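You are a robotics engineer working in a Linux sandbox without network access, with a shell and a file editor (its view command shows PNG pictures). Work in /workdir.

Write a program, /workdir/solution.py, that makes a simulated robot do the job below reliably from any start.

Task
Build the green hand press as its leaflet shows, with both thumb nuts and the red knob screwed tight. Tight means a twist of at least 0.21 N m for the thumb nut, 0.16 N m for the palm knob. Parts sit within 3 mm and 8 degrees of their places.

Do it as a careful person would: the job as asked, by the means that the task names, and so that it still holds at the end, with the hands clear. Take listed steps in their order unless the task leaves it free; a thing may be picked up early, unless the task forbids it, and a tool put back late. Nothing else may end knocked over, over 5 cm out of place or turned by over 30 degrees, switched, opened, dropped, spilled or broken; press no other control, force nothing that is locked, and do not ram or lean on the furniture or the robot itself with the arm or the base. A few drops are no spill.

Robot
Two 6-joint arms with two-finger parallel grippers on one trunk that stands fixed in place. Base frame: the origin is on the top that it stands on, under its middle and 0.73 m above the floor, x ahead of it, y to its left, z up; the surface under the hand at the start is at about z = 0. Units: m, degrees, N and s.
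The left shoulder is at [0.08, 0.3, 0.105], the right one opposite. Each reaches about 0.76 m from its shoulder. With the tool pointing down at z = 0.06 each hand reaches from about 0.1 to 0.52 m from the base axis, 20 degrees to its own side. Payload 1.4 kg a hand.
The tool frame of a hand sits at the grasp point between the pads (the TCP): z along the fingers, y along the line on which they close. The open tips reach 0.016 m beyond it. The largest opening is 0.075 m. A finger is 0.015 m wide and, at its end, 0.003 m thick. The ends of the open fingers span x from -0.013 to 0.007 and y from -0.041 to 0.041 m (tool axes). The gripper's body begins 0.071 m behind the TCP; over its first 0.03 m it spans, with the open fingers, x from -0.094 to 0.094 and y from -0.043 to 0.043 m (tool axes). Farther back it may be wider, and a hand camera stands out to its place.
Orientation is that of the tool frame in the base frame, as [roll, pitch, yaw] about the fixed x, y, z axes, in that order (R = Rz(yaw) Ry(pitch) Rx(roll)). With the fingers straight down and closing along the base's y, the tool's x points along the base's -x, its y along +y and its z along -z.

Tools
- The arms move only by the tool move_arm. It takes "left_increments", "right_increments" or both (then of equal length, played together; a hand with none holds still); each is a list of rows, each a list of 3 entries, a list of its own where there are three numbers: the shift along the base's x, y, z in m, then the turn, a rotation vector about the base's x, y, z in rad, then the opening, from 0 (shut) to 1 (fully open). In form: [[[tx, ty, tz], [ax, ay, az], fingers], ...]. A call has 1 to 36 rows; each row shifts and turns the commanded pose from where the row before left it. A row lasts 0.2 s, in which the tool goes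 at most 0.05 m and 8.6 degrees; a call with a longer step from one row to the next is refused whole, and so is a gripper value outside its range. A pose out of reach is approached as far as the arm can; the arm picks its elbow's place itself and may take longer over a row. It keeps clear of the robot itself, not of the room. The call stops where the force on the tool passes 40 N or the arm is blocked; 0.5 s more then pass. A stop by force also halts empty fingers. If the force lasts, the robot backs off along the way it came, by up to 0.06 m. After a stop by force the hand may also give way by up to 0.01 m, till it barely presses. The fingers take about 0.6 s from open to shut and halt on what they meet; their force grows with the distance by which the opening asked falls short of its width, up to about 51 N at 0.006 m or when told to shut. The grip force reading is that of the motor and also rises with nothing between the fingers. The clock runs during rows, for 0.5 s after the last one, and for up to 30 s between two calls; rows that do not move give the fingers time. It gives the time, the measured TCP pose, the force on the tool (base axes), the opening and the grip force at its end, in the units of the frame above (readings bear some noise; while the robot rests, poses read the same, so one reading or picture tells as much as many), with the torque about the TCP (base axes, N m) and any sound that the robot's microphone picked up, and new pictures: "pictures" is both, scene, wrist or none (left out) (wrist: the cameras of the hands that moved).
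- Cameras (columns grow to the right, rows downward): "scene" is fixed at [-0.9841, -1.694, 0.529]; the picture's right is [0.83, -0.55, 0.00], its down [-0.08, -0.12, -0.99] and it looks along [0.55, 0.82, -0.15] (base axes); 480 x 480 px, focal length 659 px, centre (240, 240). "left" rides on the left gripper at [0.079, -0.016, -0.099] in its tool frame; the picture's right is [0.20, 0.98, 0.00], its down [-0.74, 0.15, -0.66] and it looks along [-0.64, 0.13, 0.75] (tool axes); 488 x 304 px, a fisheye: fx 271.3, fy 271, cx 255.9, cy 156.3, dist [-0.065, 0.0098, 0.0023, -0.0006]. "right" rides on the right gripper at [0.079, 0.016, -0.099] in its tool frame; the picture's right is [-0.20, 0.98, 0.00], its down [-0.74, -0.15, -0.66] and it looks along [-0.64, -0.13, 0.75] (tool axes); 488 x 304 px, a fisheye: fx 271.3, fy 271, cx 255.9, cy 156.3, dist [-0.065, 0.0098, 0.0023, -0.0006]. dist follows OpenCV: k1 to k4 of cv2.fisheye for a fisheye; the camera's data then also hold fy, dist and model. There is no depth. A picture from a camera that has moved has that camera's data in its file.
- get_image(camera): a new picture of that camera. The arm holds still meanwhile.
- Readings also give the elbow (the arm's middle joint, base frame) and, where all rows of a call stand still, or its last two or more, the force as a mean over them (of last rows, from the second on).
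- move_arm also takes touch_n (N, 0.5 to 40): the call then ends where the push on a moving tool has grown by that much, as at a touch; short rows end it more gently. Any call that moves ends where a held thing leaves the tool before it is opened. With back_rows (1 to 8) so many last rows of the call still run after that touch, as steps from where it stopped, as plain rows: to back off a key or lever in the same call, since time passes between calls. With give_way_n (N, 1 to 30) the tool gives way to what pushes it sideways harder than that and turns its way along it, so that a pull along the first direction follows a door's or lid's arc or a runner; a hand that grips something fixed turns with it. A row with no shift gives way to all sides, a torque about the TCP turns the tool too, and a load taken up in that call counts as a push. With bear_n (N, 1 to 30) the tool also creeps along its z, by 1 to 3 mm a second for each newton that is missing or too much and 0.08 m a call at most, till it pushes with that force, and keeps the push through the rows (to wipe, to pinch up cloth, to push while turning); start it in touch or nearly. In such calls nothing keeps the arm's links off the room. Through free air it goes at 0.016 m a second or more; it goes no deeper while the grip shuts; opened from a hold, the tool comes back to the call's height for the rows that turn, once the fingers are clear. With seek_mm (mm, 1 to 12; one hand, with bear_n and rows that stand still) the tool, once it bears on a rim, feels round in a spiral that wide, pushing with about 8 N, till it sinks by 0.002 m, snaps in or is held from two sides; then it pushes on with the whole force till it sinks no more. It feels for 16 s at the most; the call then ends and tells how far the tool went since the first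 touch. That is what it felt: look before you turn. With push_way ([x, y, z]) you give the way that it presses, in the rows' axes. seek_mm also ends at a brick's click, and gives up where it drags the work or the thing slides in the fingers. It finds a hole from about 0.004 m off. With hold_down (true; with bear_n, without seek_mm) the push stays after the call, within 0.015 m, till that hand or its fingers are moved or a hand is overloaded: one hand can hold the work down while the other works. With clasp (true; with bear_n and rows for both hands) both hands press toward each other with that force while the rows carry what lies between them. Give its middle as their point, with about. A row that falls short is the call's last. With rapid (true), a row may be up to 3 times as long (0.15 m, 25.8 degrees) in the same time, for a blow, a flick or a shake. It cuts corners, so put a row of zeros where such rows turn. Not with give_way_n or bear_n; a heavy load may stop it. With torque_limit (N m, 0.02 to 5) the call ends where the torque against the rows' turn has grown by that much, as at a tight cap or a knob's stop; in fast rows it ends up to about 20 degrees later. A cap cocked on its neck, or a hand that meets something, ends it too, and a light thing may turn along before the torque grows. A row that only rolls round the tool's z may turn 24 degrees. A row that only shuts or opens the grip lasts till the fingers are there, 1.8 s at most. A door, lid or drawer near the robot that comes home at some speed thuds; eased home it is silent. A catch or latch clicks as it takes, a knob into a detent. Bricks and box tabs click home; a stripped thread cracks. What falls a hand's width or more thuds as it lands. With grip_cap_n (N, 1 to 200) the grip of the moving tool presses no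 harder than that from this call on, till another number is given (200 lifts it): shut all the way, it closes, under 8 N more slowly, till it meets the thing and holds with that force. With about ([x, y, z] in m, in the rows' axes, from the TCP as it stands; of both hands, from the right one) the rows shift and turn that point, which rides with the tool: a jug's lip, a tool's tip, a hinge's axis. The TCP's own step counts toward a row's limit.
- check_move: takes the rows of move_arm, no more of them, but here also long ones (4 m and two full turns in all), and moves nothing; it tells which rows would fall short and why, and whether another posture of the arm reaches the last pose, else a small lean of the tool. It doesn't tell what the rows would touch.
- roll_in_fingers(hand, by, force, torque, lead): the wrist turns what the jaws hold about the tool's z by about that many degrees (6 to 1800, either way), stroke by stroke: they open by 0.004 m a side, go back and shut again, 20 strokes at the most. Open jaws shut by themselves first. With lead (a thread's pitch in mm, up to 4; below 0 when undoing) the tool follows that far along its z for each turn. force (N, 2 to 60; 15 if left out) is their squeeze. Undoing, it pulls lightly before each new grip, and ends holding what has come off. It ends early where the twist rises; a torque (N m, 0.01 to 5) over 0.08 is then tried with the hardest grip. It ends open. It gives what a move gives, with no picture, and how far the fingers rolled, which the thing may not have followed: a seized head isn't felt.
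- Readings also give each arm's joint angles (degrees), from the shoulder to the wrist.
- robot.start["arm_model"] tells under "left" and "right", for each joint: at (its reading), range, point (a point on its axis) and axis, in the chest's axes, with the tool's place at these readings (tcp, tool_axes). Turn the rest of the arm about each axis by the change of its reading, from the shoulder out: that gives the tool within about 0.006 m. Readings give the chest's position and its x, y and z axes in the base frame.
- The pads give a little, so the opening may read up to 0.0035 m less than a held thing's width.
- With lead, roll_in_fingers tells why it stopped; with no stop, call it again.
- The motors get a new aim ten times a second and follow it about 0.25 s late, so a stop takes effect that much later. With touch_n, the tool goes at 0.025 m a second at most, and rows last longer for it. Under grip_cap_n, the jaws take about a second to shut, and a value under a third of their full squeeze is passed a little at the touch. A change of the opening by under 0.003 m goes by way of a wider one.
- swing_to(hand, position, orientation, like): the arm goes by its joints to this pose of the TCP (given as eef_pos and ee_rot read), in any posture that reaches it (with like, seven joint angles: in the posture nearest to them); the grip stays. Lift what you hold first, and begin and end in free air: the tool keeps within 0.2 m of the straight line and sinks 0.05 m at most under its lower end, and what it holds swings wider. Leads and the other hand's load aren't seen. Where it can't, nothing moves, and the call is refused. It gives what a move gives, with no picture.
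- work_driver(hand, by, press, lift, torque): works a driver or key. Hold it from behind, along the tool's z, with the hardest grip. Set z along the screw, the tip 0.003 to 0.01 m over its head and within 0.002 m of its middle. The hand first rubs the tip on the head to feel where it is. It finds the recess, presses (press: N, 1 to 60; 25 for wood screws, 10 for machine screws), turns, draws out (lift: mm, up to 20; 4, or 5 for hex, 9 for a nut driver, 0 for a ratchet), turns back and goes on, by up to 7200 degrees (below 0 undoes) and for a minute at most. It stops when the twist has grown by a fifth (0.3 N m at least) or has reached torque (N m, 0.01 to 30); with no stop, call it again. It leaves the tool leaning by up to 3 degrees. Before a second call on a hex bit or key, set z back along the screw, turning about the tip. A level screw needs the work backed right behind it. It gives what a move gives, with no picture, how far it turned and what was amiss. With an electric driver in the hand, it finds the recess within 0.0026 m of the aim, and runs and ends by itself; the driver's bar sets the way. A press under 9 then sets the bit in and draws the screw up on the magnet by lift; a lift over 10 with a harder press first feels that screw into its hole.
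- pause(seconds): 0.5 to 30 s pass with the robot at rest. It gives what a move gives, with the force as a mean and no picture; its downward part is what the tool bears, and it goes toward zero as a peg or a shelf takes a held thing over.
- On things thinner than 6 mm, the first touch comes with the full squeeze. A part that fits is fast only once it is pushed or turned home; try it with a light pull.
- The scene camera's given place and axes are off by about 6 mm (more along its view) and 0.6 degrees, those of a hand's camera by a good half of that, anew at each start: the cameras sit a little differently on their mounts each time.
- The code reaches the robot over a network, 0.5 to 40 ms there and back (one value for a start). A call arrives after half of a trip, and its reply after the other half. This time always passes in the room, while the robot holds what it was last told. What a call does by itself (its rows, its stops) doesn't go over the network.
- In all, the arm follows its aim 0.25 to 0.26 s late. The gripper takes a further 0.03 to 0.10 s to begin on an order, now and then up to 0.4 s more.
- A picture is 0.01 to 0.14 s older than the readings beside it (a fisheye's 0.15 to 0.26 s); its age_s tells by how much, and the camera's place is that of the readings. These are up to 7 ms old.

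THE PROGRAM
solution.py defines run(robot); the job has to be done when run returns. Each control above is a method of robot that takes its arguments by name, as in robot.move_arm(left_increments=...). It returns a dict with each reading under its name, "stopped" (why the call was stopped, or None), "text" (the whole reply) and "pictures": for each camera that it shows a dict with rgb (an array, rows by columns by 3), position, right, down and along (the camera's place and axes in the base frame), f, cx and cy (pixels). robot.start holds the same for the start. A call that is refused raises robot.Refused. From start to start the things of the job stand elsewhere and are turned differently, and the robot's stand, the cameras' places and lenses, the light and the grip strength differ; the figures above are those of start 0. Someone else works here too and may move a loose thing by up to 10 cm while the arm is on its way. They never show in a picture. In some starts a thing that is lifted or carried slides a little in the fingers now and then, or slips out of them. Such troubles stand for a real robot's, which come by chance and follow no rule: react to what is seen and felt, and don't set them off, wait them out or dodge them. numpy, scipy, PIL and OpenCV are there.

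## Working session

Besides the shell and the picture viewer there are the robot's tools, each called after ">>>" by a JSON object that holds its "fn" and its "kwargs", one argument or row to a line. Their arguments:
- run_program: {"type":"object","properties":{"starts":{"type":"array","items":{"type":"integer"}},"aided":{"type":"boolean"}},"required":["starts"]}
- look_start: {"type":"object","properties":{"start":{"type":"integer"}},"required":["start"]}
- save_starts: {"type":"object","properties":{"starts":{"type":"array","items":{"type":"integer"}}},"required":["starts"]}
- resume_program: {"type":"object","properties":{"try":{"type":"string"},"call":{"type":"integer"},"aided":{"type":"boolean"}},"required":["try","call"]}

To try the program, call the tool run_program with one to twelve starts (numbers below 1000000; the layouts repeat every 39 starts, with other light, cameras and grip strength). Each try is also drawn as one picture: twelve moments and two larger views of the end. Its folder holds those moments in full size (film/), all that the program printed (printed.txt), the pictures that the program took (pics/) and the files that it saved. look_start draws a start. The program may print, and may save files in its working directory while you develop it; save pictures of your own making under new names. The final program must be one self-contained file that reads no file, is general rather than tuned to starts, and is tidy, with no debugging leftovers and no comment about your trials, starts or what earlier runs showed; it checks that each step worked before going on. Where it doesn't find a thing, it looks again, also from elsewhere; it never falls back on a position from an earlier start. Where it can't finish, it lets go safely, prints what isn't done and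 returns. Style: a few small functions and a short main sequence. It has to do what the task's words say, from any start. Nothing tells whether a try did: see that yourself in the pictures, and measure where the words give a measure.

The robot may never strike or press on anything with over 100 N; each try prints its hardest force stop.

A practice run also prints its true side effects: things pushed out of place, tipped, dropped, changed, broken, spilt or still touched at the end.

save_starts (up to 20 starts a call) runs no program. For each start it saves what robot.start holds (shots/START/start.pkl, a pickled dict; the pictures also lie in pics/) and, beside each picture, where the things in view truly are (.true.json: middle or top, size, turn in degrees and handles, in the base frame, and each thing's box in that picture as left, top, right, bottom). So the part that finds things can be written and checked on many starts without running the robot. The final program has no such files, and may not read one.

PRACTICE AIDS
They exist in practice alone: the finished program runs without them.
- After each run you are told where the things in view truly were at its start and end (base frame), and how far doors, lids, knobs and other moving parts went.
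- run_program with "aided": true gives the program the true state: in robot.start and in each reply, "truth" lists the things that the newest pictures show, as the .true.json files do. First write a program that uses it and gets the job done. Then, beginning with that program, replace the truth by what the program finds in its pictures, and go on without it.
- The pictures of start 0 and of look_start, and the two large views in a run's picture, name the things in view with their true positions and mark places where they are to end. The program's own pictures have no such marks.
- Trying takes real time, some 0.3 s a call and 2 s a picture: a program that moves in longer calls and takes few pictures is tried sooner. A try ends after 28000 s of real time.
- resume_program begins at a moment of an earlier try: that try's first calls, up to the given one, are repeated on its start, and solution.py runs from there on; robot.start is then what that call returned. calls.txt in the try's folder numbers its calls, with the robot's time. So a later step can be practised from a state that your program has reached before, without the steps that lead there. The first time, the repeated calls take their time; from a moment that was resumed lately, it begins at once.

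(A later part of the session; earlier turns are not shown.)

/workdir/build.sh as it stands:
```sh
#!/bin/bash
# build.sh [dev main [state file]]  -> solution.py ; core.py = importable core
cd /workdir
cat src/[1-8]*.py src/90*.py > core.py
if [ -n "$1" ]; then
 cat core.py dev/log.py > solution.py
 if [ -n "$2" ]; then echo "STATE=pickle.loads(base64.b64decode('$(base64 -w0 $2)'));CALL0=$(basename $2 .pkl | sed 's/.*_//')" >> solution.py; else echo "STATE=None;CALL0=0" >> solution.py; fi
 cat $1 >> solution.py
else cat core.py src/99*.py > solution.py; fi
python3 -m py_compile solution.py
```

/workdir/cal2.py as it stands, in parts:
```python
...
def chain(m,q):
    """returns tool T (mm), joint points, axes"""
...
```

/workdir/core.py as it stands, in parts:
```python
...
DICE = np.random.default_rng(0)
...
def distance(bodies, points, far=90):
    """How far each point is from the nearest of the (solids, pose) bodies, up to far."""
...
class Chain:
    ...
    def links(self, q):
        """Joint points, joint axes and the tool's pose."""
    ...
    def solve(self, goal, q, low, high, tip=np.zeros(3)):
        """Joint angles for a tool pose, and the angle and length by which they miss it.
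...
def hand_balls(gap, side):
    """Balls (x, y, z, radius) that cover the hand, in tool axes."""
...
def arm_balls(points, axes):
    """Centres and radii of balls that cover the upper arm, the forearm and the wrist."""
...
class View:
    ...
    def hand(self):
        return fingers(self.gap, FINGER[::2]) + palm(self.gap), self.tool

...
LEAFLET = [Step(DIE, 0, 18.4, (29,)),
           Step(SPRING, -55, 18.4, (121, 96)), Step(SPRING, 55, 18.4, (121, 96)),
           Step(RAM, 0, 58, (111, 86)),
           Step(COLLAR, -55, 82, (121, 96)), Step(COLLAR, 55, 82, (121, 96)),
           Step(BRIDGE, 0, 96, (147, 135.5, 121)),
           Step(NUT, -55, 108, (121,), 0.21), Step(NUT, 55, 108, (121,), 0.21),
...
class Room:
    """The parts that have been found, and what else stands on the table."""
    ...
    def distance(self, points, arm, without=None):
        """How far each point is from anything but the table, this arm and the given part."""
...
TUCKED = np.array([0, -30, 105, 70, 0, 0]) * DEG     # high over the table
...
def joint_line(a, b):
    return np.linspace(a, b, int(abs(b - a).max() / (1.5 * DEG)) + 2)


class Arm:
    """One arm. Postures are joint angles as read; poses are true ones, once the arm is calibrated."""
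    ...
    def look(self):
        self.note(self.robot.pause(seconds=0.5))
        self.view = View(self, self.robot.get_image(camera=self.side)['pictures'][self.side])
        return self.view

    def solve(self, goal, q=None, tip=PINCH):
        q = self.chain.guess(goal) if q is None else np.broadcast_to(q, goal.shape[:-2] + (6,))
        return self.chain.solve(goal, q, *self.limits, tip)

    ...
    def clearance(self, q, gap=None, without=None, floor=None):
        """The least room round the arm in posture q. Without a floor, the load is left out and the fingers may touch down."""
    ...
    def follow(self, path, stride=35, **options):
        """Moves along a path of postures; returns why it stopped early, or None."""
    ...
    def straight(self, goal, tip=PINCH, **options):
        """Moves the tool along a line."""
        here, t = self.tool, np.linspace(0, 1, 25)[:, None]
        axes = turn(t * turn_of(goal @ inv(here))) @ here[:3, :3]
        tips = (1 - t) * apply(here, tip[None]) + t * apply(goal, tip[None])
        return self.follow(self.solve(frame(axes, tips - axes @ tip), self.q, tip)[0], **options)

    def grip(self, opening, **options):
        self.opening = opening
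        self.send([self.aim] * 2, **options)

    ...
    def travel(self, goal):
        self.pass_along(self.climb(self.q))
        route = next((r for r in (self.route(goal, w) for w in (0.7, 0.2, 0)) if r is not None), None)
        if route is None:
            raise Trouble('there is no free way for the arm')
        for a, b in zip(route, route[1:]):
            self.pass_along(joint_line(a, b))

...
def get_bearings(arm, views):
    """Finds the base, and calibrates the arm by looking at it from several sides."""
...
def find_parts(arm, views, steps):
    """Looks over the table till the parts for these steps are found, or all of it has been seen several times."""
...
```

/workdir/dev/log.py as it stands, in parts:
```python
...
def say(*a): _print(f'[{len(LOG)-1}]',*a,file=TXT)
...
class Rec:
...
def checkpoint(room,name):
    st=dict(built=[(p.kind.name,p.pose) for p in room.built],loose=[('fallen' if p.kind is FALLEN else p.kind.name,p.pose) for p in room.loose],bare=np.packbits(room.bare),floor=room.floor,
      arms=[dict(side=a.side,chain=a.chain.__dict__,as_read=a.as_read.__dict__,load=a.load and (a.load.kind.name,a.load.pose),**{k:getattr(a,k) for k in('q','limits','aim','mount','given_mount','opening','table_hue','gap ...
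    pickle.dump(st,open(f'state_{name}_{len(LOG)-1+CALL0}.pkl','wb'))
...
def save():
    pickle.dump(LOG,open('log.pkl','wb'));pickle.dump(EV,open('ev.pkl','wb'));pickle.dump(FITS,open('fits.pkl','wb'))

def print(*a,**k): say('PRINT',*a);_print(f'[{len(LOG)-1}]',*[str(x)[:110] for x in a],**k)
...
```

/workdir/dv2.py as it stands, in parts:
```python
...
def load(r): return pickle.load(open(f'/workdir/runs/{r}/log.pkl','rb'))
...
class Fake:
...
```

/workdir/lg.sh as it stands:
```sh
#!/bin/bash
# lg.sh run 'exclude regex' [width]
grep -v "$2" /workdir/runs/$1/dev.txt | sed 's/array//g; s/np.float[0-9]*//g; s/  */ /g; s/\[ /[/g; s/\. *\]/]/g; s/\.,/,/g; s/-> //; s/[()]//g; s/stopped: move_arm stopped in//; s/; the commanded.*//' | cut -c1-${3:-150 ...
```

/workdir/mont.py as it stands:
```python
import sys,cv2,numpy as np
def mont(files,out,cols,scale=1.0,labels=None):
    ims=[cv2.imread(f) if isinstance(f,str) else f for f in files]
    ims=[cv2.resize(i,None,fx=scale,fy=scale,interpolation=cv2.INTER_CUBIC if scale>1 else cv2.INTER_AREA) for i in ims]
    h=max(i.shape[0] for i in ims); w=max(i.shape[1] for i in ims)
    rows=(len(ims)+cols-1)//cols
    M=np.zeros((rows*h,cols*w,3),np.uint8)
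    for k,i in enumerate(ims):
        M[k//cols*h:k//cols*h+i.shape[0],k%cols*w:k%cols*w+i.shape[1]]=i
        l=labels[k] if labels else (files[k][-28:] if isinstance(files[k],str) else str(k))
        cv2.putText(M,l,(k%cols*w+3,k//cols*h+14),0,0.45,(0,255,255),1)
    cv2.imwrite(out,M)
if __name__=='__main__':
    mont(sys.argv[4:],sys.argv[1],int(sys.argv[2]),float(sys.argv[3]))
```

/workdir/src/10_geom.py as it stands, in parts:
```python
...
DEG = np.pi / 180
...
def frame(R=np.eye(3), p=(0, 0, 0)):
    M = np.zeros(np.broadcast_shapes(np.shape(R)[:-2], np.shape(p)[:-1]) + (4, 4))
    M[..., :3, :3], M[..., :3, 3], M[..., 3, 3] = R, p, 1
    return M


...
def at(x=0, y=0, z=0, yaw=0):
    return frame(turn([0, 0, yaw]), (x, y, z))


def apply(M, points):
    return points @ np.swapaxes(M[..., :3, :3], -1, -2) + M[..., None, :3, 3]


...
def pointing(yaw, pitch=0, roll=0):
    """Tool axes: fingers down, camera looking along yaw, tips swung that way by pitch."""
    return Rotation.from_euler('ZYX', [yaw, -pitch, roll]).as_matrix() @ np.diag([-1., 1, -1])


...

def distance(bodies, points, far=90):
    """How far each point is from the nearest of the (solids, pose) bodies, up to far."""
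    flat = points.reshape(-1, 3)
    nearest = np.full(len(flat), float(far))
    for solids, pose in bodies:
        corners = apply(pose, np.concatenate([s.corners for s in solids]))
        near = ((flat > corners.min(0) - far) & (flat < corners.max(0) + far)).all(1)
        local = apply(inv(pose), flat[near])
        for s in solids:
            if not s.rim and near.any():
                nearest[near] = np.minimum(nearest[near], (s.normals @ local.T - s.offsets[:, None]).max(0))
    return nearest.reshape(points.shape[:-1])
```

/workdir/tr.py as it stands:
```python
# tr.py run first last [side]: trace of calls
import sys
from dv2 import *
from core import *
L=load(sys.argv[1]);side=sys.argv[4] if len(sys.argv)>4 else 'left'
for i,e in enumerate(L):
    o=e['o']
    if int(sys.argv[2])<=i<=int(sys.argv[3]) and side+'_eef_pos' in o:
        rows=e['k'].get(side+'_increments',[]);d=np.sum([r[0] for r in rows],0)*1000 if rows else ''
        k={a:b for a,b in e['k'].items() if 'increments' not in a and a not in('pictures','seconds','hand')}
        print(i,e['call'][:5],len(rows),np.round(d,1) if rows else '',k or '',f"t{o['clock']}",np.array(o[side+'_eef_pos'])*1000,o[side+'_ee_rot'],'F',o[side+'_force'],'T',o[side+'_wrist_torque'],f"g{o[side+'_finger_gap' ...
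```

View /workdir/tmp/a.png

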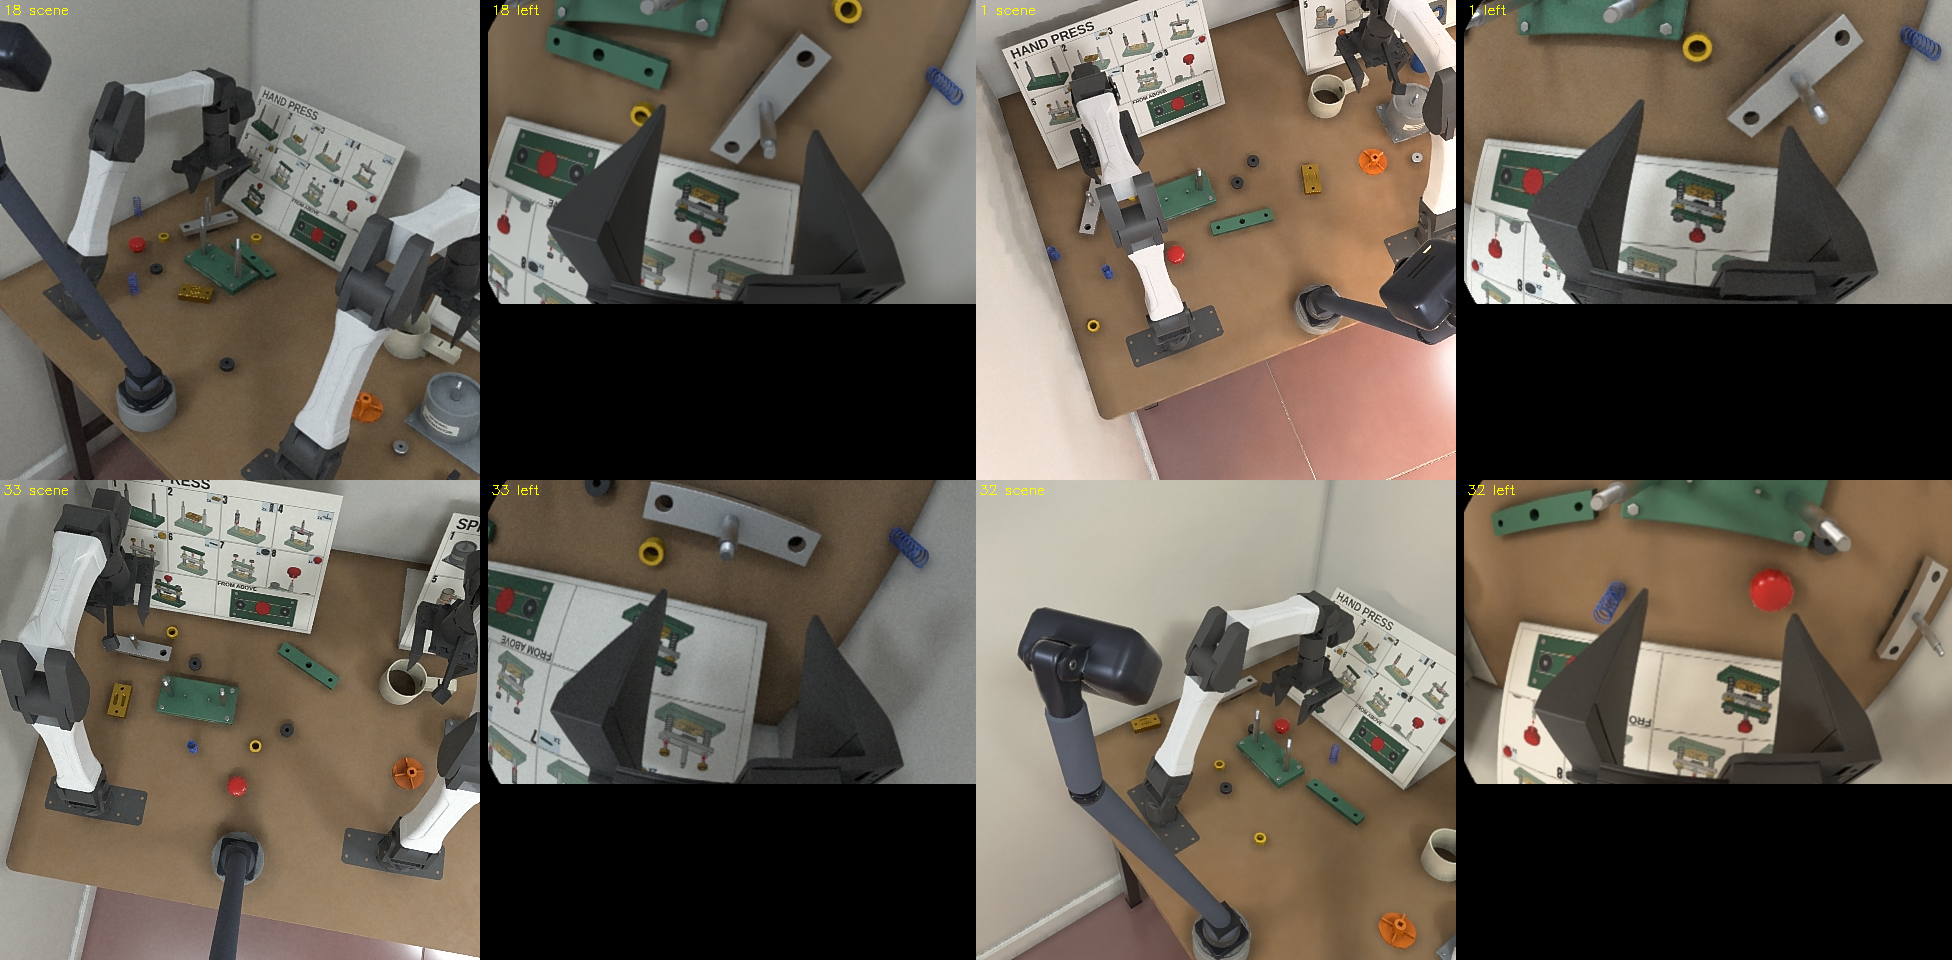

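```bash
cd /workdir && cat > dev/w1.py <<'EOF'

def run(robot):
    robot=Rec(robot)
    try:
        room=Room();left,right=Arm(robot,'left',room),Arm(robot,'right',room)
        right.follow(joint_line(right.q,TUCKED))
        views=[];get_bearings(left,views);find_parts(left,views,LEAFLET);checkpoint(room,0)
        left.grip(0)
        for x,z in(300,130),(380,100):
            G=np.array([frame(pointing(y*DEG,p*DEG),(x,room.wall-70,z)) for y in(70,80,90) for p in(45,50,55)])
            q,lean,miss=left.solve(G);c=left.clearance(q,floor=30)-lean/DEG-miss;i=c.argmax();say(c,q[i]/DEG)
            left.travel(q[i]);t=left.tool
            s=left.straight(at(y=170)@t,stride=5,touch_n=7)
            h=hand_balls(0,'left');Y=apply(left.tool,h[:,:3])[:,1]+h[:,3];pts,ax,_=left.chain.links(left.q);cs,r=arm_balls(pts,ax)
            print('wall',room.wall,'touch',Y.max().round(1),h[Y.argmax()],(cs[:,1]+r).max().round(1),bool(s),left.force);left.look()
            left.straight(t)
    except Exception: traceback.print_exc(limit=-2)
    finally: save()
EOF
./build.sh dev/w1.py
```

```text
(no output)
```

>>> {"fn": "run_program", "kwargs": {
  "starts": [1,18,32,21],
  "aided": true
}}

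```text
start 1: the program ran to its end; ended at 13 s after 12 calls; force stops 0; side effects: none; picture: runs/028_start1/film.png
truly, at the start (base frame, m): brass die middle [0.282, -0.11, 0.008], turned 164.0 degrees; press ram middle [0.397, 0.368, 0.045], turned -30.0 degrees; press bridge middle [0.244, 0.074, 0.006], turned 84.0 degrees; return spring middle [0.236, 0.387, 0.025], turned 97.0 degrees; stop collar middle [0.393, 0.283, 0.006], turned -3.0 degrees; return spring middle [0.317, 0.482, 0.025], turned -133.0 degrees; stop collar middle [0.14, 0.452, 0.006], turned -163.0 degrees; thumb nut middle [0.371, -0.005, 0.007], turned -53.0 degrees; thumb nut middle [0.334, 0.049, 0.007], turned -21.0 degrees; palm knob middle [0.222, 0.237, 0.015], turned 70.0 degrees; separator drum middle [0.455, -0.254, 0.031], turned -86.0 degrees; orange rotor middle [0.273, -0.262, 0.013], turned -70.0 degrees; rotor nut middle [0.243, -0.357, 0.007], turned 90.0 degrees; catch cup middle [0.468, -0.482, 0.028], turned 90.0 degrees; hand press leaflet middle [0.622, 0.213, 0.133], turned -87.0 degrees; gate rest middle [0.238, -0.452, 0.007], turned 0.0 degrees
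truly, at the end (base frame, m): brass die middle [0.282, -0.11, 0.008], turned 164.0 degrees; press ram middle [0.397, 0.368, 0.045], turned -30.0 degrees; press bridge middle [0.244, 0.074, 0.006], turned 84.0 degrees; return spring middle [0.236, 0.387, 0.025], turned 97.0 degrees; stop collar middle [0.393, 0.283, 0.006], turned -3.0 degrees; return spring middle [0.317, 0.482, 0.025], turned -133.0 degrees; stop collar middle [0.14, 0.452, 0.006], turned -163.0 degrees; thumb nut middle [0.371, -0.005, 0.007], turned -53.0 degrees; thumb nut middle [0.334, 0.049, 0.007], turned -21.0 degrees; palm knob middle [0.222, 0.237, 0.015], turned 70.0 degrees; orange rotor middle [0.273, -0.262, 0.013], turned -70.0 degrees; rotor nut middle [0.243, -0.357, 0.007], turned 90.0 degrees; hand press leaflet middle [0.622, 0.213, 0.133], turned -87.0 degrees; gate rest middle [0.238, -0.452, 0.007], turned 0.0 degrees; separator drum middle [0.455, -0.254, 0.031], turned -86.0 degrees; catch cup middle [0.468, -0.482, 0.028], turned 90.0 degrees
Traceback (most recent call last):
  File "solution.py", line 1358, in f
    r=g(*a,**k);t=show(r,*a)
  File "solution.py", line 903, in lookout
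    shown = lens.shows(pixels, 15) & (cv2.remap(hand, np.float32(pixels), None, cv2.INTER_NEAREST) == 0)
                                      ~~~~~~~~~^^^^^^^^^^^^^^^^^^^^^^^^^^^^^^^^^^^^^^^^^^^^^^^^^^^
cv2.error: OpenCV(4.12.0) /io/opencv/modules/imgproc/src/imgwarp.cpp:1703: error: (-215:Assertion failed) !_map1.empty() in function 'remap'

start 18: the program ran to its end; ended at 13 s after 12 calls; force stops 0; side effects: none; picture: runs/028_start18/film.png
truly, at the start (base frame, m): brass die middle [0.254, 0.162, 0.008], turned 124.0 degrees; press ram middle [0.435, 0.324, 0.045], turned 162.0 degrees; press bridge middle [0.422, 0.161, 0.006], turned -101.0 degrees; return spring middle [0.348, 0.487, 0.025], turned 133.0 degrees; stop collar middle [0.483, 0.211, 0.006], turned -28.0 degrees; return spring middle [0.167, 0.261, 0.025], turned -52.0 degrees; stop collar middle [0.33, 0.364, 0.006], turned 45.0 degrees; thumb nut middle [0.164, -0.027, 0.007], turned -117.0 degrees; thumb nut middle [0.244, 0.284, 0.007], turned 153.0 degrees; palm knob middle [0.262, 0.376, 0.015], turned 55.0 degrees; separator drum middle [0.455, -0.254, 0.031], turned -86.0 degrees; orange rotor middle [0.273, -0.262, 0.013], turned -70.0 degrees; rotor nut middle [0.243, -0.357, 0.007], turned 90.0 degrees; catch cup middle [0.468, -0.482, 0.028], turned 90.0 degrees; hand press leaflet middle [0.63, 0.19, 0.133], turned -91.0 degrees; gate rest middle [0.238, -0.452, 0.007], turned 0.0 degrees
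truly, at the end (base frame, m): brass die middle [0.254, 0.162, 0.008], turned 124.0 degrees; press ram middle [0.435, 0.324, 0.045], turned 162.0 degrees; press bridge middle [0.422, 0.161, 0.006], turned -101.0 degrees; return spring middle [0.348, 0.487, 0.025], turned 133.0 degrees; stop collar middle [0.483, 0.211, 0.006], turned -28.0 degrees; return spring middle [0.167, 0.261, 0.025], turned -52.0 degrees; stop collar middle [0.33, 0.364, 0.006], turned 45.0 degrees; thumb nut middle [0.244, 0.284, 0.007], turned 153.0 degrees; palm knob middle [0.262, 0.376, 0.015], turned 55.0 degrees; orange rotor middle [0.273, -0.262, 0.013], turned -70.0 degrees; rotor nut middle [0.243, -0.357, 0.007], turned 90.0 degrees; gate rest middle [0.238, -0.452, 0.007], turned 0.0 degrees; separator drum middle [0.455, -0.254, 0.031], turned -86.0 degrees; hand press leaflet middle [0.63, 0.19, 0.133], turned -91.0 degrees; catch cup middle [0.468, -0.482, 0.028], turned 90.0 degrees; feed hopper middle [0.398, -0.587, 0.023], turned 90.0 degrees
Traceback (most recent call last):
  File "solution.py", line 1358, in f
    r=g(*a,**k);t=show(r,*a)
  File "solution.py", line 903, in lookout
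    shown = lens.shows(pixels, 15) & (cv2.remap(hand, np.float32(pixels), None, cv2.INTER_NEAREST) == 0)
                                      ~~~~~~~~~^^^^^^^^^^^^^^^^^^^^^^^^^^^^^^^^^^^^^^^^^^^^^^^^^^^
cv2.error: OpenCV(4.12.0) /io/opencv/modules/imgproc/src/imgwarp.cpp:1703: error: (-215:Assertion failed) !_map1.empty() in function 'remap'

start 32: the program ran to its end; ended at 13 s after 12 calls; force stops 0; side effects: none; picture: runs/028_start32/film.png
truly, at the start (base frame, m): brass die middle [0.168, 0.556, 0.008], turned -13.0 degrees; press ram middle [0.42, 0.527, 0.045], turned 1.0 degrees; press bridge middle [0.385, 0.109, 0.006], turned 96.0 degrees; return spring middle [0.237, 0.467, 0.025], turned 139.0 degrees; stop collar middle [0.19, 0.128, 0.006], turned 153.0 degrees; return spring middle [0.469, 0.2, 0.025], turned -136.0 degrees; stop collar middle [0.239, 0.338, 0.006], turned -19.0 degrees; thumb nut middle [0.21, 0.274, 0.007], turned 75.0 degrees; thumb nut middle [0.377, 0.386, 0.007], turned 89.0 degrees; palm knob middle [0.436, 0.348, 0.015], turned -38.0 degrees; catch cup middle [0.468, -0.382, 0.028], turned 90.0 degrees; separator drum middle [0.455, -0.154, 0.031], turned -86.0 degrees; rotor nut middle [0.243, -0.257, 0.007], turned 90.0 degrees; gate rest middle [0.238, -0.352, 0.007], turned 0.0 degrees; feed hopper middle [0.398, -0.487, 0.023], turned 90.0 degrees; orange rotor middle [0.273, -0.162, 0.013], turned -70.0 degrees
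truly, at the end (base frame, m): brass die middle [0.168, 0.556, 0.008], turned -13.0 degrees; press ram middle [0.42, 0.527, 0.045], turned 1.0 degrees; press bridge middle [0.385, 0.109, 0.006], turned 96.0 degrees; return spring middle [0.237, 0.467, 0.025], turned 139.0 degrees; stop collar middle [0.19, 0.128, 0.006], turned 153.0 degrees; return spring middle [0.469, 0.2, 0.025], turned -136.0 degrees; stop collar middle [0.239, 0.338, 0.006], turned -19.0 degrees; thumb nut middle [0.21, 0.274, 0.007], turned 75.0 degrees; thumb nut middle [0.377, 0.386, 0.007], turned 89.0 degrees; palm knob middle [0.436, 0.348, 0.015], turned -38.0 degrees; rotor nut middle [0.243, -0.257, 0.007], turned 90.0 degrees; gate rest middle [0.238, -0.352, 0.007], turned 0.0 degrees; hand press leaflet middle [0.632, 0.254, 0.133], turned -90.0 degrees; orange rotor middle [0.273, -0.162, 0.013], turned -70.0 degrees; catch cup middle [0.468, -0.382, 0.028], turned 90.0 degrees; feed hopper middle [0.398, -0.487, 0.023], turned 90.0 degrees
Traceback (most recent call last):
  File "solution.py", line 1358, in f
    r=g(*a,**k);t=show(r,*a)
  File "solution.py", line 903, in lookout
    shown = lens.shows(pixels, 15) & (cv2.remap(hand, np.float32(pixels), None, cv2.INTER_NEAREST) == 0)
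                                      ~~~~~~~~~^^^^^^^^^^^^^^^^^^^^^^^^^^^^^^^^^^^^^^^^^^^^^^^^^^^
cv2.error: OpenCV(4.12.0) /io/opencv/modules/imgproc/src/imgwarp.cpp:1703: error: (-215:Assertion failed) !_map1.empty() in function 'remap'

start 21: the program ran to its end; ended at 13 s after 12 calls; force stops 0; side effects: none; picture: runs/028_start21/film.png
truly, at the start (base frame, m): brass die middle [0.231, 0.241, 0.008], turned -130.0 degrees; press ram middle [0.369, 0.397, 0.045], turned 164.0 degrees; press bridge middle [0.246, -0.064, 0.006], turned -168.0 degrees; return spring middle [0.161, 0.212, 0.025], turned -120.0 degrees; stop collar middle [0.131, 0.043, 0.006], turned 139.0 degrees; return spring middle [0.252, 0.412, 0.025], turned 4.0 degrees; stop collar middle [0.59, 0.395, 0.006], turned -180.0 degrees; thumb nut middle [0.242, 0.161, 0.007], turned -105.0 degrees; thumb nut middle [0.355, 0.318, 0.007], turned 36.0 degrees; palm knob middle [0.284, 0.034, 0.015], turned 172.0 degrees; separator drum middle [0.455, -0.254, 0.031], turned -86.0 degrees; orange rotor middle [0.273, -0.262, 0.013], turned -70.0 degrees; rotor nut middle [0.243, -0.357, 0.007], turned 90.0 degrees; catch cup middle [0.468, -0.482, 0.028], turned 90.0 degrees; gate rest middle [0.238, -0.452, 0.007], turned 0.0 degrees; hand press leaflet middle [0.61, 0.14, 0.133], turned -91.0 degrees
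truly, at the end (base frame, m): brass die middle [0.231, 0.241, 0.008], turned -130.0 degrees; press ram middle [0.369, 0.397, 0.045], turned 164.0 degrees; press bridge middle [0.246, -0.064, 0.006], turned -168.0 degrees; return spring middle [0.161, 0.212, 0.025], turned -120.0 degrees; stop collar middle [0.131, 0.043, 0.006], turned 139.0 degrees; return spring middle [0.252, 0.412, 0.025], turned 4.0 degrees; stop collar middle [0.59, 0.395, 0.006], turned -180.0 degrees; thumb nut middle [0.242, 0.161, 0.007], turned -105.0 degrees; thumb nut middle [0.355, 0.318, 0.007], turned 36.0 degrees; palm knob middle [0.284, 0.034, 0.015], turned 172.0 degrees; orange rotor middle [0.273, -0.262, 0.013], turned -70.0 degrees; rotor nut middle [0.243, -0.357, 0.007], turned 90.0 degrees; gate rest middle [0.238, -0.452, 0.007], turned 0.0 degrees; separator drum middle [0.455, -0.254, 0.031], turned -86.0 degrees; hand press leaflet middle [0.61, 0.14, 0.133], turned -91.0 degrees; catch cup middle [0.468, -0.482, 0.028], turned 90.0 degrees
Traceback (most recent call last):
  File "solution.py", line 1358, in f
    r=g(*a,**k);t=show(r,*a)
  File "solution.py", line 903, in lookout
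    shown = lens.shows(pixels, 15) & (cv2.remap(hand, np.float32(pixels), None, cv2.INTER_NEAREST) == 0)
                                      ~~~~~~~~~^^^^^^^^^^^^^^^^^^^^^^^^^^^^^^^^^^^^^^^^^^^^^^^^^^^
cv2.error: OpenCV(4.12.0) /io/opencv/modules/imgproc/src/imgwarp.cpp:1703: error: (-215:Assertion failed) !_map1.empty() in function 'remap'
```

```bash
cd /workdir && export OMP_NUM_THREADS=1 && cat > mk2.py <<'EOF'
from dv2 import *
from core import *
L=load('028_start1');room=Room();arm=Arm(Fake(L),'left',room);right=Arm(Fake(L),'right',room);right.q=TUCKED.copy();arm.opening=0
low, high = np.array([(-80, -28, 45, 30, -60, -112), (80, 55, 118, 84, 60, 112)]) * DEG
q = DICE.uniform(low, high, (2500, 6)).clip(*arm.limits);q = q[abs(arm.chain.tool(q)[:, 2, 3] - 260) < 110]
points, axes, tool = arm.chain.links(q);hand=hand_balls(0,'left')
centres, (limbs, radii) = apply(tool, hand[:, :3]), arm_balls(points, axes)
r = room.distance(np.concatenate([centres, limbs], -2), arm) - np.r_[hand[:, 3], radii]
print(len(q),np.quantile(r,[.1,.5,.9],axis=0)[:,-12:],np.quantile(arm.clearance(q,floor=110),[.1,.5,.9,1]))
EOF
python3 mk2.py
```

```text
923 [[-183.32   50.98   38.67   14.71  -28.58   -7.72  -19.86  -48.21  -88.2  -128.21 -178.77 -249.69]
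 [  50.63   52.     52.     42.     13.     36.     46.     54.     54.     54.     46.     37.96]
 [  72.     52.     52.     42.     13.     36.     46.     54.     54.     54.     46.     46.  ]] [-283.53  -17.     13.     13.  ]
```

```bash
cd /workdir && export OMP_NUM_THREADS=1 && sed -i 's/def distance(bodies, points, far=90)/def distance(bodies, points, far=120)/' src/10_geom.py && ./build.sh dev/w1.py && python3 mk2.py
```

```text
923 [[-183.32   50.98   38.67   14.71  -28.58   -7.72  -19.86  -48.21  -88.2  -128.21 -178.77 -249.69]
 [  50.63   82.     82.     72.     43.     66.     76.     84.     80.73   73.45   60.47   37.96]
 [ 102.     82.     82.     72.     43.     66.     76.     84.     84.     84.     76.     76.  ]] [-283.53  -17.     43.     43.  ]
```

>>> {"fn": "run_program", "kwargs": {
  "starts": [1,18,32,21],
  "aided": true
}}

```text
start 1: the program ran to its end; ended at 141 s after 72 calls; force stops 0; side effects: none; picture: runs/029_start1/film.png
truly, at the start (base frame, m): brass die middle [0.282, -0.11, 0.008], turned 164.0 degrees; press ram middle [0.397, 0.368, 0.045], turned -30.0 degrees; press bridge middle [0.244, 0.074, 0.006], turned 84.0 degrees; return spring middle [0.236, 0.387, 0.025], turned 97.0 degrees; stop collar middle [0.393, 0.283, 0.006], turned -3.0 degrees; return spring middle [0.317, 0.482, 0.025], turned -133.0 degrees; stop collar middle [0.14, 0.452, 0.006], turned -163.0 degrees; thumb nut middle [0.371, -0.005, 0.007], turned -53.0 degrees; thumb nut middle [0.334, 0.049, 0.007], turned -21.0 degrees; palm knob middle [0.222, 0.237, 0.015], turned 70.0 degrees; separator drum middle [0.455, -0.254, 0.031], turned -86.0 degrees; orange rotor middle [0.273, -0.262, 0.013], turned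 -70.0 degrees; rotor nut middle [0.243, -0.357, 0.007], turned 90.0 degrees; catch cup middle [0.468, -0.482, 0.028], turned 90.0 degrees; hand press leaflet middle [0.622, 0.213, 0.133], turned -87.0 degrees; gate rest middle [0.238, -0.452, 0.007], turned 0.0 degrees
truly, at the end (base frame, m): brass die middle [0.282, -0.11, 0.008], turned 164.0 degrees; press ram middle [0.397, 0.368, 0.045], turned -30.0 degrees; press bridge middle [0.244, 0.074, 0.006], turned 84.0 degrees; return spring middle [0.236, 0.387, 0.025], turned 97.0 degrees; stop collar middle [0.393, 0.283, 0.006], turned -3.0 degrees; return spring middle [0.317, 0.482, 0.025], turned -133.0 degrees; stop collar middle [0.14, 0.452, 0.006], turned -163.0 degrees; thumb nut middle [0.371, -0.005, 0.007], turned -53.0 degrees; thumb nut middle [0.334, 0.049, 0.007], turned -21.0 degrees; palm knob middle [0.222, 0.237, 0.015], turned 70.0 degrees; orange rotor middle [0.273, -0.262, 0.013], turned -70.0 degrees; rotor nut middle [0.243, -0.357, 0.007], turned 90.0 degrees; gate rest middle [0.238, -0.452, 0.007], turned 0.0 degrees; separator drum middle [0.455, -0.254, 0.031], turned -86.0 degrees; hand press leaflet middle [0.622, 0.213, 0.133], turned -87.0 degrees; catch cup middle [0.468, -0.482, 0.028], turned 90.0 degrees
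[64] wall 495.0 touch 498.2 [-80.  12. -53.  12.] 433.2 True [ 1.  -0.1  0.6]
[69] wall 495.0 touch 501.5 [-80.  12. -53.  12.] 440.3 True [-1.2 -0.1  1.1]

start 18: the program ran to its end; ended at 130 s after 68 calls; force stops 0; side effects: none; picture: runs/029_start18/film.png
truly, at the start (base frame, m): brass die middle [0.254, 0.162, 0.008], turned 124.0 degrees; press ram middle [0.435, 0.324, 0.045], turned 162.0 degrees; press bridge middle [0.422, 0.161, 0.006], turned -101.0 degrees; return spring middle [0.348, 0.487, 0.025], turned 133.0 degrees; stop collar middle [0.483, 0.211, 0.006], turned -28.0 degrees; return spring middle [0.167, 0.261, 0.025], turned -52.0 degrees; stop collar middle [0.33, 0.364, 0.006], turned 45.0 degrees; thumb nut middle [0.164, -0.027, 0.007], turned -117.0 degrees; thumb nut middle [0.244, 0.284, 0.007], turned 153.0 degrees; palm knob middle [0.262, 0.376, 0.015], turned 55.0 degrees; separator drum middle [0.455, -0.254, 0.031], turned -86.0 degrees; orange rotor middle [0.273, -0.262, 0.013], turned -70.0 degrees; rotor nut middle [0.243, -0.357, 0.007], turned 90.0 degrees; catch cup middle [0.468, -0.482, 0.028], turned 90.0 degrees; hand press leaflet middle [0.63, 0.19, 0.133], turned -91.0 degrees; gate rest middle [0.238, -0.452, 0.007], turned 0.0 degrees
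truly, at the end (base frame, m): brass die middle [0.254, 0.162, 0.008], turned 124.0 degrees; press ram middle [0.435, 0.324, 0.045], turned 162.0 degrees; press bridge middle [0.422, 0.161, 0.006], turned -101.0 degrees; return spring middle [0.348, 0.487, 0.025], turned 133.0 degrees; stop collar middle [0.483, 0.211, 0.006], turned -28.0 degrees; return spring middle [0.167, 0.261, 0.025], turned -52.0 degrees; stop collar middle [0.33, 0.364, 0.006], turned 45.0 degrees; thumb nut middle [0.244, 0.284, 0.007], turned 153.0 degrees; palm knob middle [0.262, 0.376, 0.015], turned 55.0 degrees; orange rotor middle [0.273, -0.262, 0.013], turned -70.0 degrees; rotor nut middle [0.243, -0.357, 0.007], turned 90.0 degrees; gate rest middle [0.238, -0.452, 0.007], turned 0.0 degrees; separator drum middle [0.455, -0.254, 0.031], turned -86.0 degrees; hand press leaflet middle [0.63, 0.19, 0.133], turned -91.0 degrees; catch cup middle [0.468, -0.482, 0.028], turned 90.0 degrees; feed hopper middle [0.398, -0.587, 0.023], turned 90.0 degrees
[60] wall 495.0 touch 500.9 [-80.  12. -53.  12.] 439.4 True [-0.3  0.3  0.5]
[65] wall 495.0 touch 502.8 [-80. -12. -53.  12.] 441.3 True [ 1.4 -2.9  1.9]

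start 32: the program ran to its end; ended at 102 s after 59 calls; force stops 0; side effects: none; picture: runs/029_start32/film.png
truly, at the start (base frame, m): brass die middle [0.168, 0.556, 0.008], turned -13.0 degrees; press ram middle [0.42, 0.527, 0.045], turned 1.0 degrees; press bridge middle [0.385, 0.109, 0.006], turned 96.0 degrees; return spring middle [0.237, 0.467, 0.025], turned 139.0 degrees; stop collar middle [0.19, 0.128, 0.006], turned 153.0 degrees; return spring middle [0.469, 0.2, 0.025], turned -136.0 degrees; stop collar middle [0.239, 0.338, 0.006], turned -19.0 degrees; thumb nut middle [0.21, 0.274, 0.007], turned 75.0 degrees; thumb nut middle [0.377, 0.386, 0.007], turned 89.0 degrees; palm knob middle [0.436, 0.348, 0.015], turned -38.0 degrees; catch cup middle [0.468, -0.382, 0.028], turned 90.0 degrees; separator drum middle [0.455, -0.154, 0.031], turned -86.0 degrees; rotor nut middle [0.243, -0.257, 0.007], turned 90.0 degrees; gate rest middle [0.238, -0.352, 0.007], turned 0.0 degrees; feed hopper middle [0.398, -0.487, 0.023], turned 90.0 degrees; orange rotor middle [0.273, -0.162, 0.013], turned -70.0 degrees
truly, at the end (base frame, m): brass die middle [0.168, 0.556, 0.008], turned -13.0 degrees; press ram middle [0.42, 0.527, 0.045], turned 1.0 degrees; press bridge middle [0.385, 0.109, 0.006], turned 96.0 degrees; return spring middle [0.237, 0.467, 0.025], turned 139.0 degrees; stop collar middle [0.19, 0.128, 0.006], turned 153.0 degrees; return spring middle [0.469, 0.2, 0.025], turned -136.0 degrees; stop collar middle [0.239, 0.338, 0.006], turned -19.0 degrees; thumb nut middle [0.21, 0.274, 0.007], turned 75.0 degrees; thumb nut middle [0.377, 0.386, 0.007], turned 89.0 degrees; palm knob middle [0.436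, 0.348, 0.015], turned -38.0 degrees; rotor nut middle [0.243, -0.257, 0.007], turned 90.0 degrees; gate rest middle [0.238, -0.352, 0.007], turned 0.0 degrees; orange rotor middle [0.273, -0.162, 0.013], turned -70.0 degrees; catch cup middle [0.468, -0.382, 0.028], turned 90.0 degrees; feed hopper middle [0.398, -0.487, 0.023], turned 90.0 degrees; separator drum middle [0.455, -0.154, 0.031], turned -86.0 degrees
[51] wall 600.0 touch 598.0 [-80.  12. -53.  12.] 547.3 True [0.2 0.6 1. ]
[56] wall 600.0 touch 597.8 [-80.  12. -53.  12.] 548.9 True [0.5 0.3 0.8]

start 21: the program ran to its end; ended at 190 s after 91 calls; force stops 0; side effects: none; picture: runs/029_start21/film.png
truly, at the start (base frame, m): brass die middle [0.231, 0.241, 0.008], turned -130.0 degrees; press ram middle [0.369, 0.397, 0.045], turned 164.0 degrees; press bridge middle [0.246, -0.064, 0.006], turned -168.0 degrees; return spring middle [0.161, 0.212, 0.025], turned -120.0 degrees; stop collar middle [0.131, 0.043, 0.006], turned 139.0 degrees; return spring middle [0.252, 0.412, 0.025], turned 4.0 degrees; stop collar middle [0.59, 0.395, 0.006], turned -180.0 degrees; thumb nut middle [0.242, 0.161, 0.007], turned -105.0 degrees; thumb nut middle [0.355, 0.318, 0.007], turned 36.0 degrees; palm knob middle [0.284, 0.034, 0.015], turned 172.0 degrees; separator drum middle [0.455, -0.254, 0.031], turned -86.0 degrees; orange rotor middle [0.273, -0.262, 0.013], turned -70.0 degrees; rotor nut middle [0.243, -0.357, 0.007], turned 90.0 degrees; catch cup middle [0.468, -0.482, 0.028], turned 90.0 degrees; gate rest middle [0.238, -0.452, 0.007], turned 0.0 degrees; hand press leaflet middle [0.61, 0.14, 0.133], turned -91.0 degrees
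truly, at the end (base frame, m): brass die middle [0.231, 0.241, 0.008], turned -130.0 degrees; press ram middle [0.369, 0.397, 0.045], turned 164.0 degrees; press bridge middle [0.246, -0.064, 0.006], turned -168.0 degrees; return spring middle [0.161, 0.212, 0.025], turned -120.0 degrees; stop collar middle [0.131, 0.043, 0.006], turned 139.0 degrees; return spring middle [0.252, 0.412, 0.025], turned 4.0 degrees; stop collar middle [0.59, 0.395, 0.006], turned -180.0 degrees; thumb nut middle [0.242, 0.161, 0.007], turned -105.0 degrees; thumb nut middle [0.355, 0.318, 0.007], turned 36.0 degrees; palm knob middle [0.284, 0.034, 0.015], turned 172.0 degrees; orange rotor middle [0.273, -0.262, 0.013], turned -70.0 degrees; rotor nut middle [0.243, -0.357, 0.007], turned 90.0 degrees; gate rest middle [0.238, -0.452, 0.007], turned 0.0 degrees; separator drum middle [0.455, -0.254, 0.031], turned -86.0 degrees; catch cup middle [0.468, -0.482, 0.028], turned 90.0 degrees; hand press leaflet middle [0.61, 0.14, 0.133], turned -91.0 degrees
[83] wall 500.0 touch 500.2 [-80.  12. -53.  12.] 435.1 True [ 0.1 -0.3  0.9]
[88] wall 500.0 touch 499.5 [-80.  12. -53.  12.] 440.7 True [ 0.7 -0.7  0.3]
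```

```bash
cd /workdir && for s in 1 18 32 21; do echo == $s; ./lg.sh 029_start$s 'fit \|PRINT' 330 | grep -A1 'find_parts\|stopped\|calib'; done; python3 tr.py 029_start1 62 65; python3 - <<'EOF'
from dv2 import *
L=load('029_start1');print(L[64]['o']['text'][:700])
EOF
```

```text
== 1
[36] calibrate [-0. -1.44 -0.18 0.79 3.06 -0.06] [350.02 187.4 0. 0. 0. 90.42]
[[0.31 -0.64 0.12 -0.49 -0.27 -0.09]
--
[61] find_parts wall 495.0 ram[397.5 370] bridge[247.5 70] die[285. -117.5] knob[222.5 235] collar[395. 282.5] collar[142.5 450] thumb nut[377.5 -10] thumb nut[337.5 45] spring[235. 387.5] spring[317.5 477.5]
[62] [35.96 43. 43. 37.12 43. 43. 38.28 36.35 36.59] [6.49 -16.98 127.34 46.97 49.11 62.78]
== 18
[36] calibrate [0. -1.41 -0.21 0.65 -0.39 2.8 ] [348.4 188.73 0. 0. 0. 89.75]
[[0.14 -1.06 0.19 -0.51 -0.17 0.01]
--
[54] find_parts wall 495.0 ram[435. 325] bridge[422.5 162.5] die[255. 162.5] knob[265. 375] collar[482.5 212.5] collar[332.5 365] thumb nut[245. 285] thumb nut[162.5 -30] spring[352.5 475] spring[180. 257.5]
[55] [35.95 43. 43. 37.11 43. 43. 37.12 34.72 34.96] [6.25 -15.63 123.96 52.82 48.12 62.82]
== 32
[36] calibrate [0. -1.54 -0.3 0.98 -0.03 -2.14] [348.79 288.69 0. 0. 0. 89.95]
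[[0.62 -0.99 -0.4 -0.21 -0.58 0.03]
--
[48] find_parts wall 600.0 ram[420. 527.5] bridge[385. 110] die[175. 550] knob[437.5 350] collar[240. 337.5] collar[192.5 127.5] thumb nut[212.5 275] thumb nut[377.5 387.5] spring[245. 452.5] spring[227.5 495]
[49] [35.96 43. 43. 37.12 43. 43. 38.91 38.82 38.61] [31.51 -12.41 124.11 29.05 35.28 38.14]
== 21
[36] calibrate [0. -1.34 -0.24 -1.34 0.23 0.96] [348.87 188.27 0. 0. 0. 89.66]
[[-0.44 -0.76 0.36 -3.73 0.42 0.09]
--
[80] find_parts wall 500.0 ram[370. 397.5] bridge[247.5 -67.5] die[232.5 242.5] knob[285. 32.5] collar[132.5 42.5] collar[590. 395] thumb nut[242.5 162.5] thumb nut[355. 320] spring[165. 210] spring[252.5 415]
[81] [35.95 43. 43. 37.11 43. 43. 38.91 39.41 39.03] [7.11 -22.18 132.47 38. 46.93 47.3 ]
62 move_ 2 [0. 0. 0.]  t121.9 [323.1 397.5 235.1] [163.4, -38.1, 82.7] F [0.3, -0.1, -0.2] T [-0.02, -0.03, 0.02] g0.0/39.6 
63 move_ 31 [ -20.   33. -110.]  t128.7 [302.5 426.7 124.1] [-179.3, 52.1, -101.0] F [-0.3, -0.2, -0.3] T [-0.02, 0.05, -0.01] g0.0/39.8 
64 move_ 33 [  2.6 163.6   4.7] {'touch_n': 7} t132.1 [302.  485.5 125.1] [-178.9, 52.4, -100.9] F [1.0, -0.1, 0.6] T [0.01, 0.0, 0.0] g0.0/39.8 stopped in row 14 (left hand): the force on the tool changed
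65 pause 0   t133.1 [302.2 486.5 125.2] [-178.3, 52.7, -100.4] F [-0.1, 0.3, 0.7] T [0.01, -0.01, -0.02] g0.0/39.3 
clock: 132.1
left_eef_pos: [0.302, 0.4855, 0.1251]
left_ee_rot: [-178.9, 52.4, -100.9]
left_force: [1.0, -0.1, 0.6]
left_wrist_torque: [0.01, 0.0, 0.0]
left_finger_gap: 0.0
left_finger_force: 39.8
left_joint angles: [-20.8, -17.2, 0.0, 129.1, 32.8, 131.7, 44.0]
left_elbow: [0.0059, 0.279, 0.3569]
right_eef_pos: [0.2704, -0.3007, 0.233]
right_ee_rot: [179.7, 34.6, 179.7]
right_force: [-0.3, -0.7, 0.3]
right_wrist_torque: [-0.01, 0.01, 0.01]
right_finger_gap: 0.075
right_finger_force: 0.1
right_joint angles: [-0.5, -29.7, 0.0, 104.6, 70.5, 89.6, -0.1]
right_elbow: [-0.051, -0.2991, 0.334]
left joints allow a turn about the tool's z of: [170.0, -70.0]
chest position: [-0.0002, 0.0, 0.105]
chest
```

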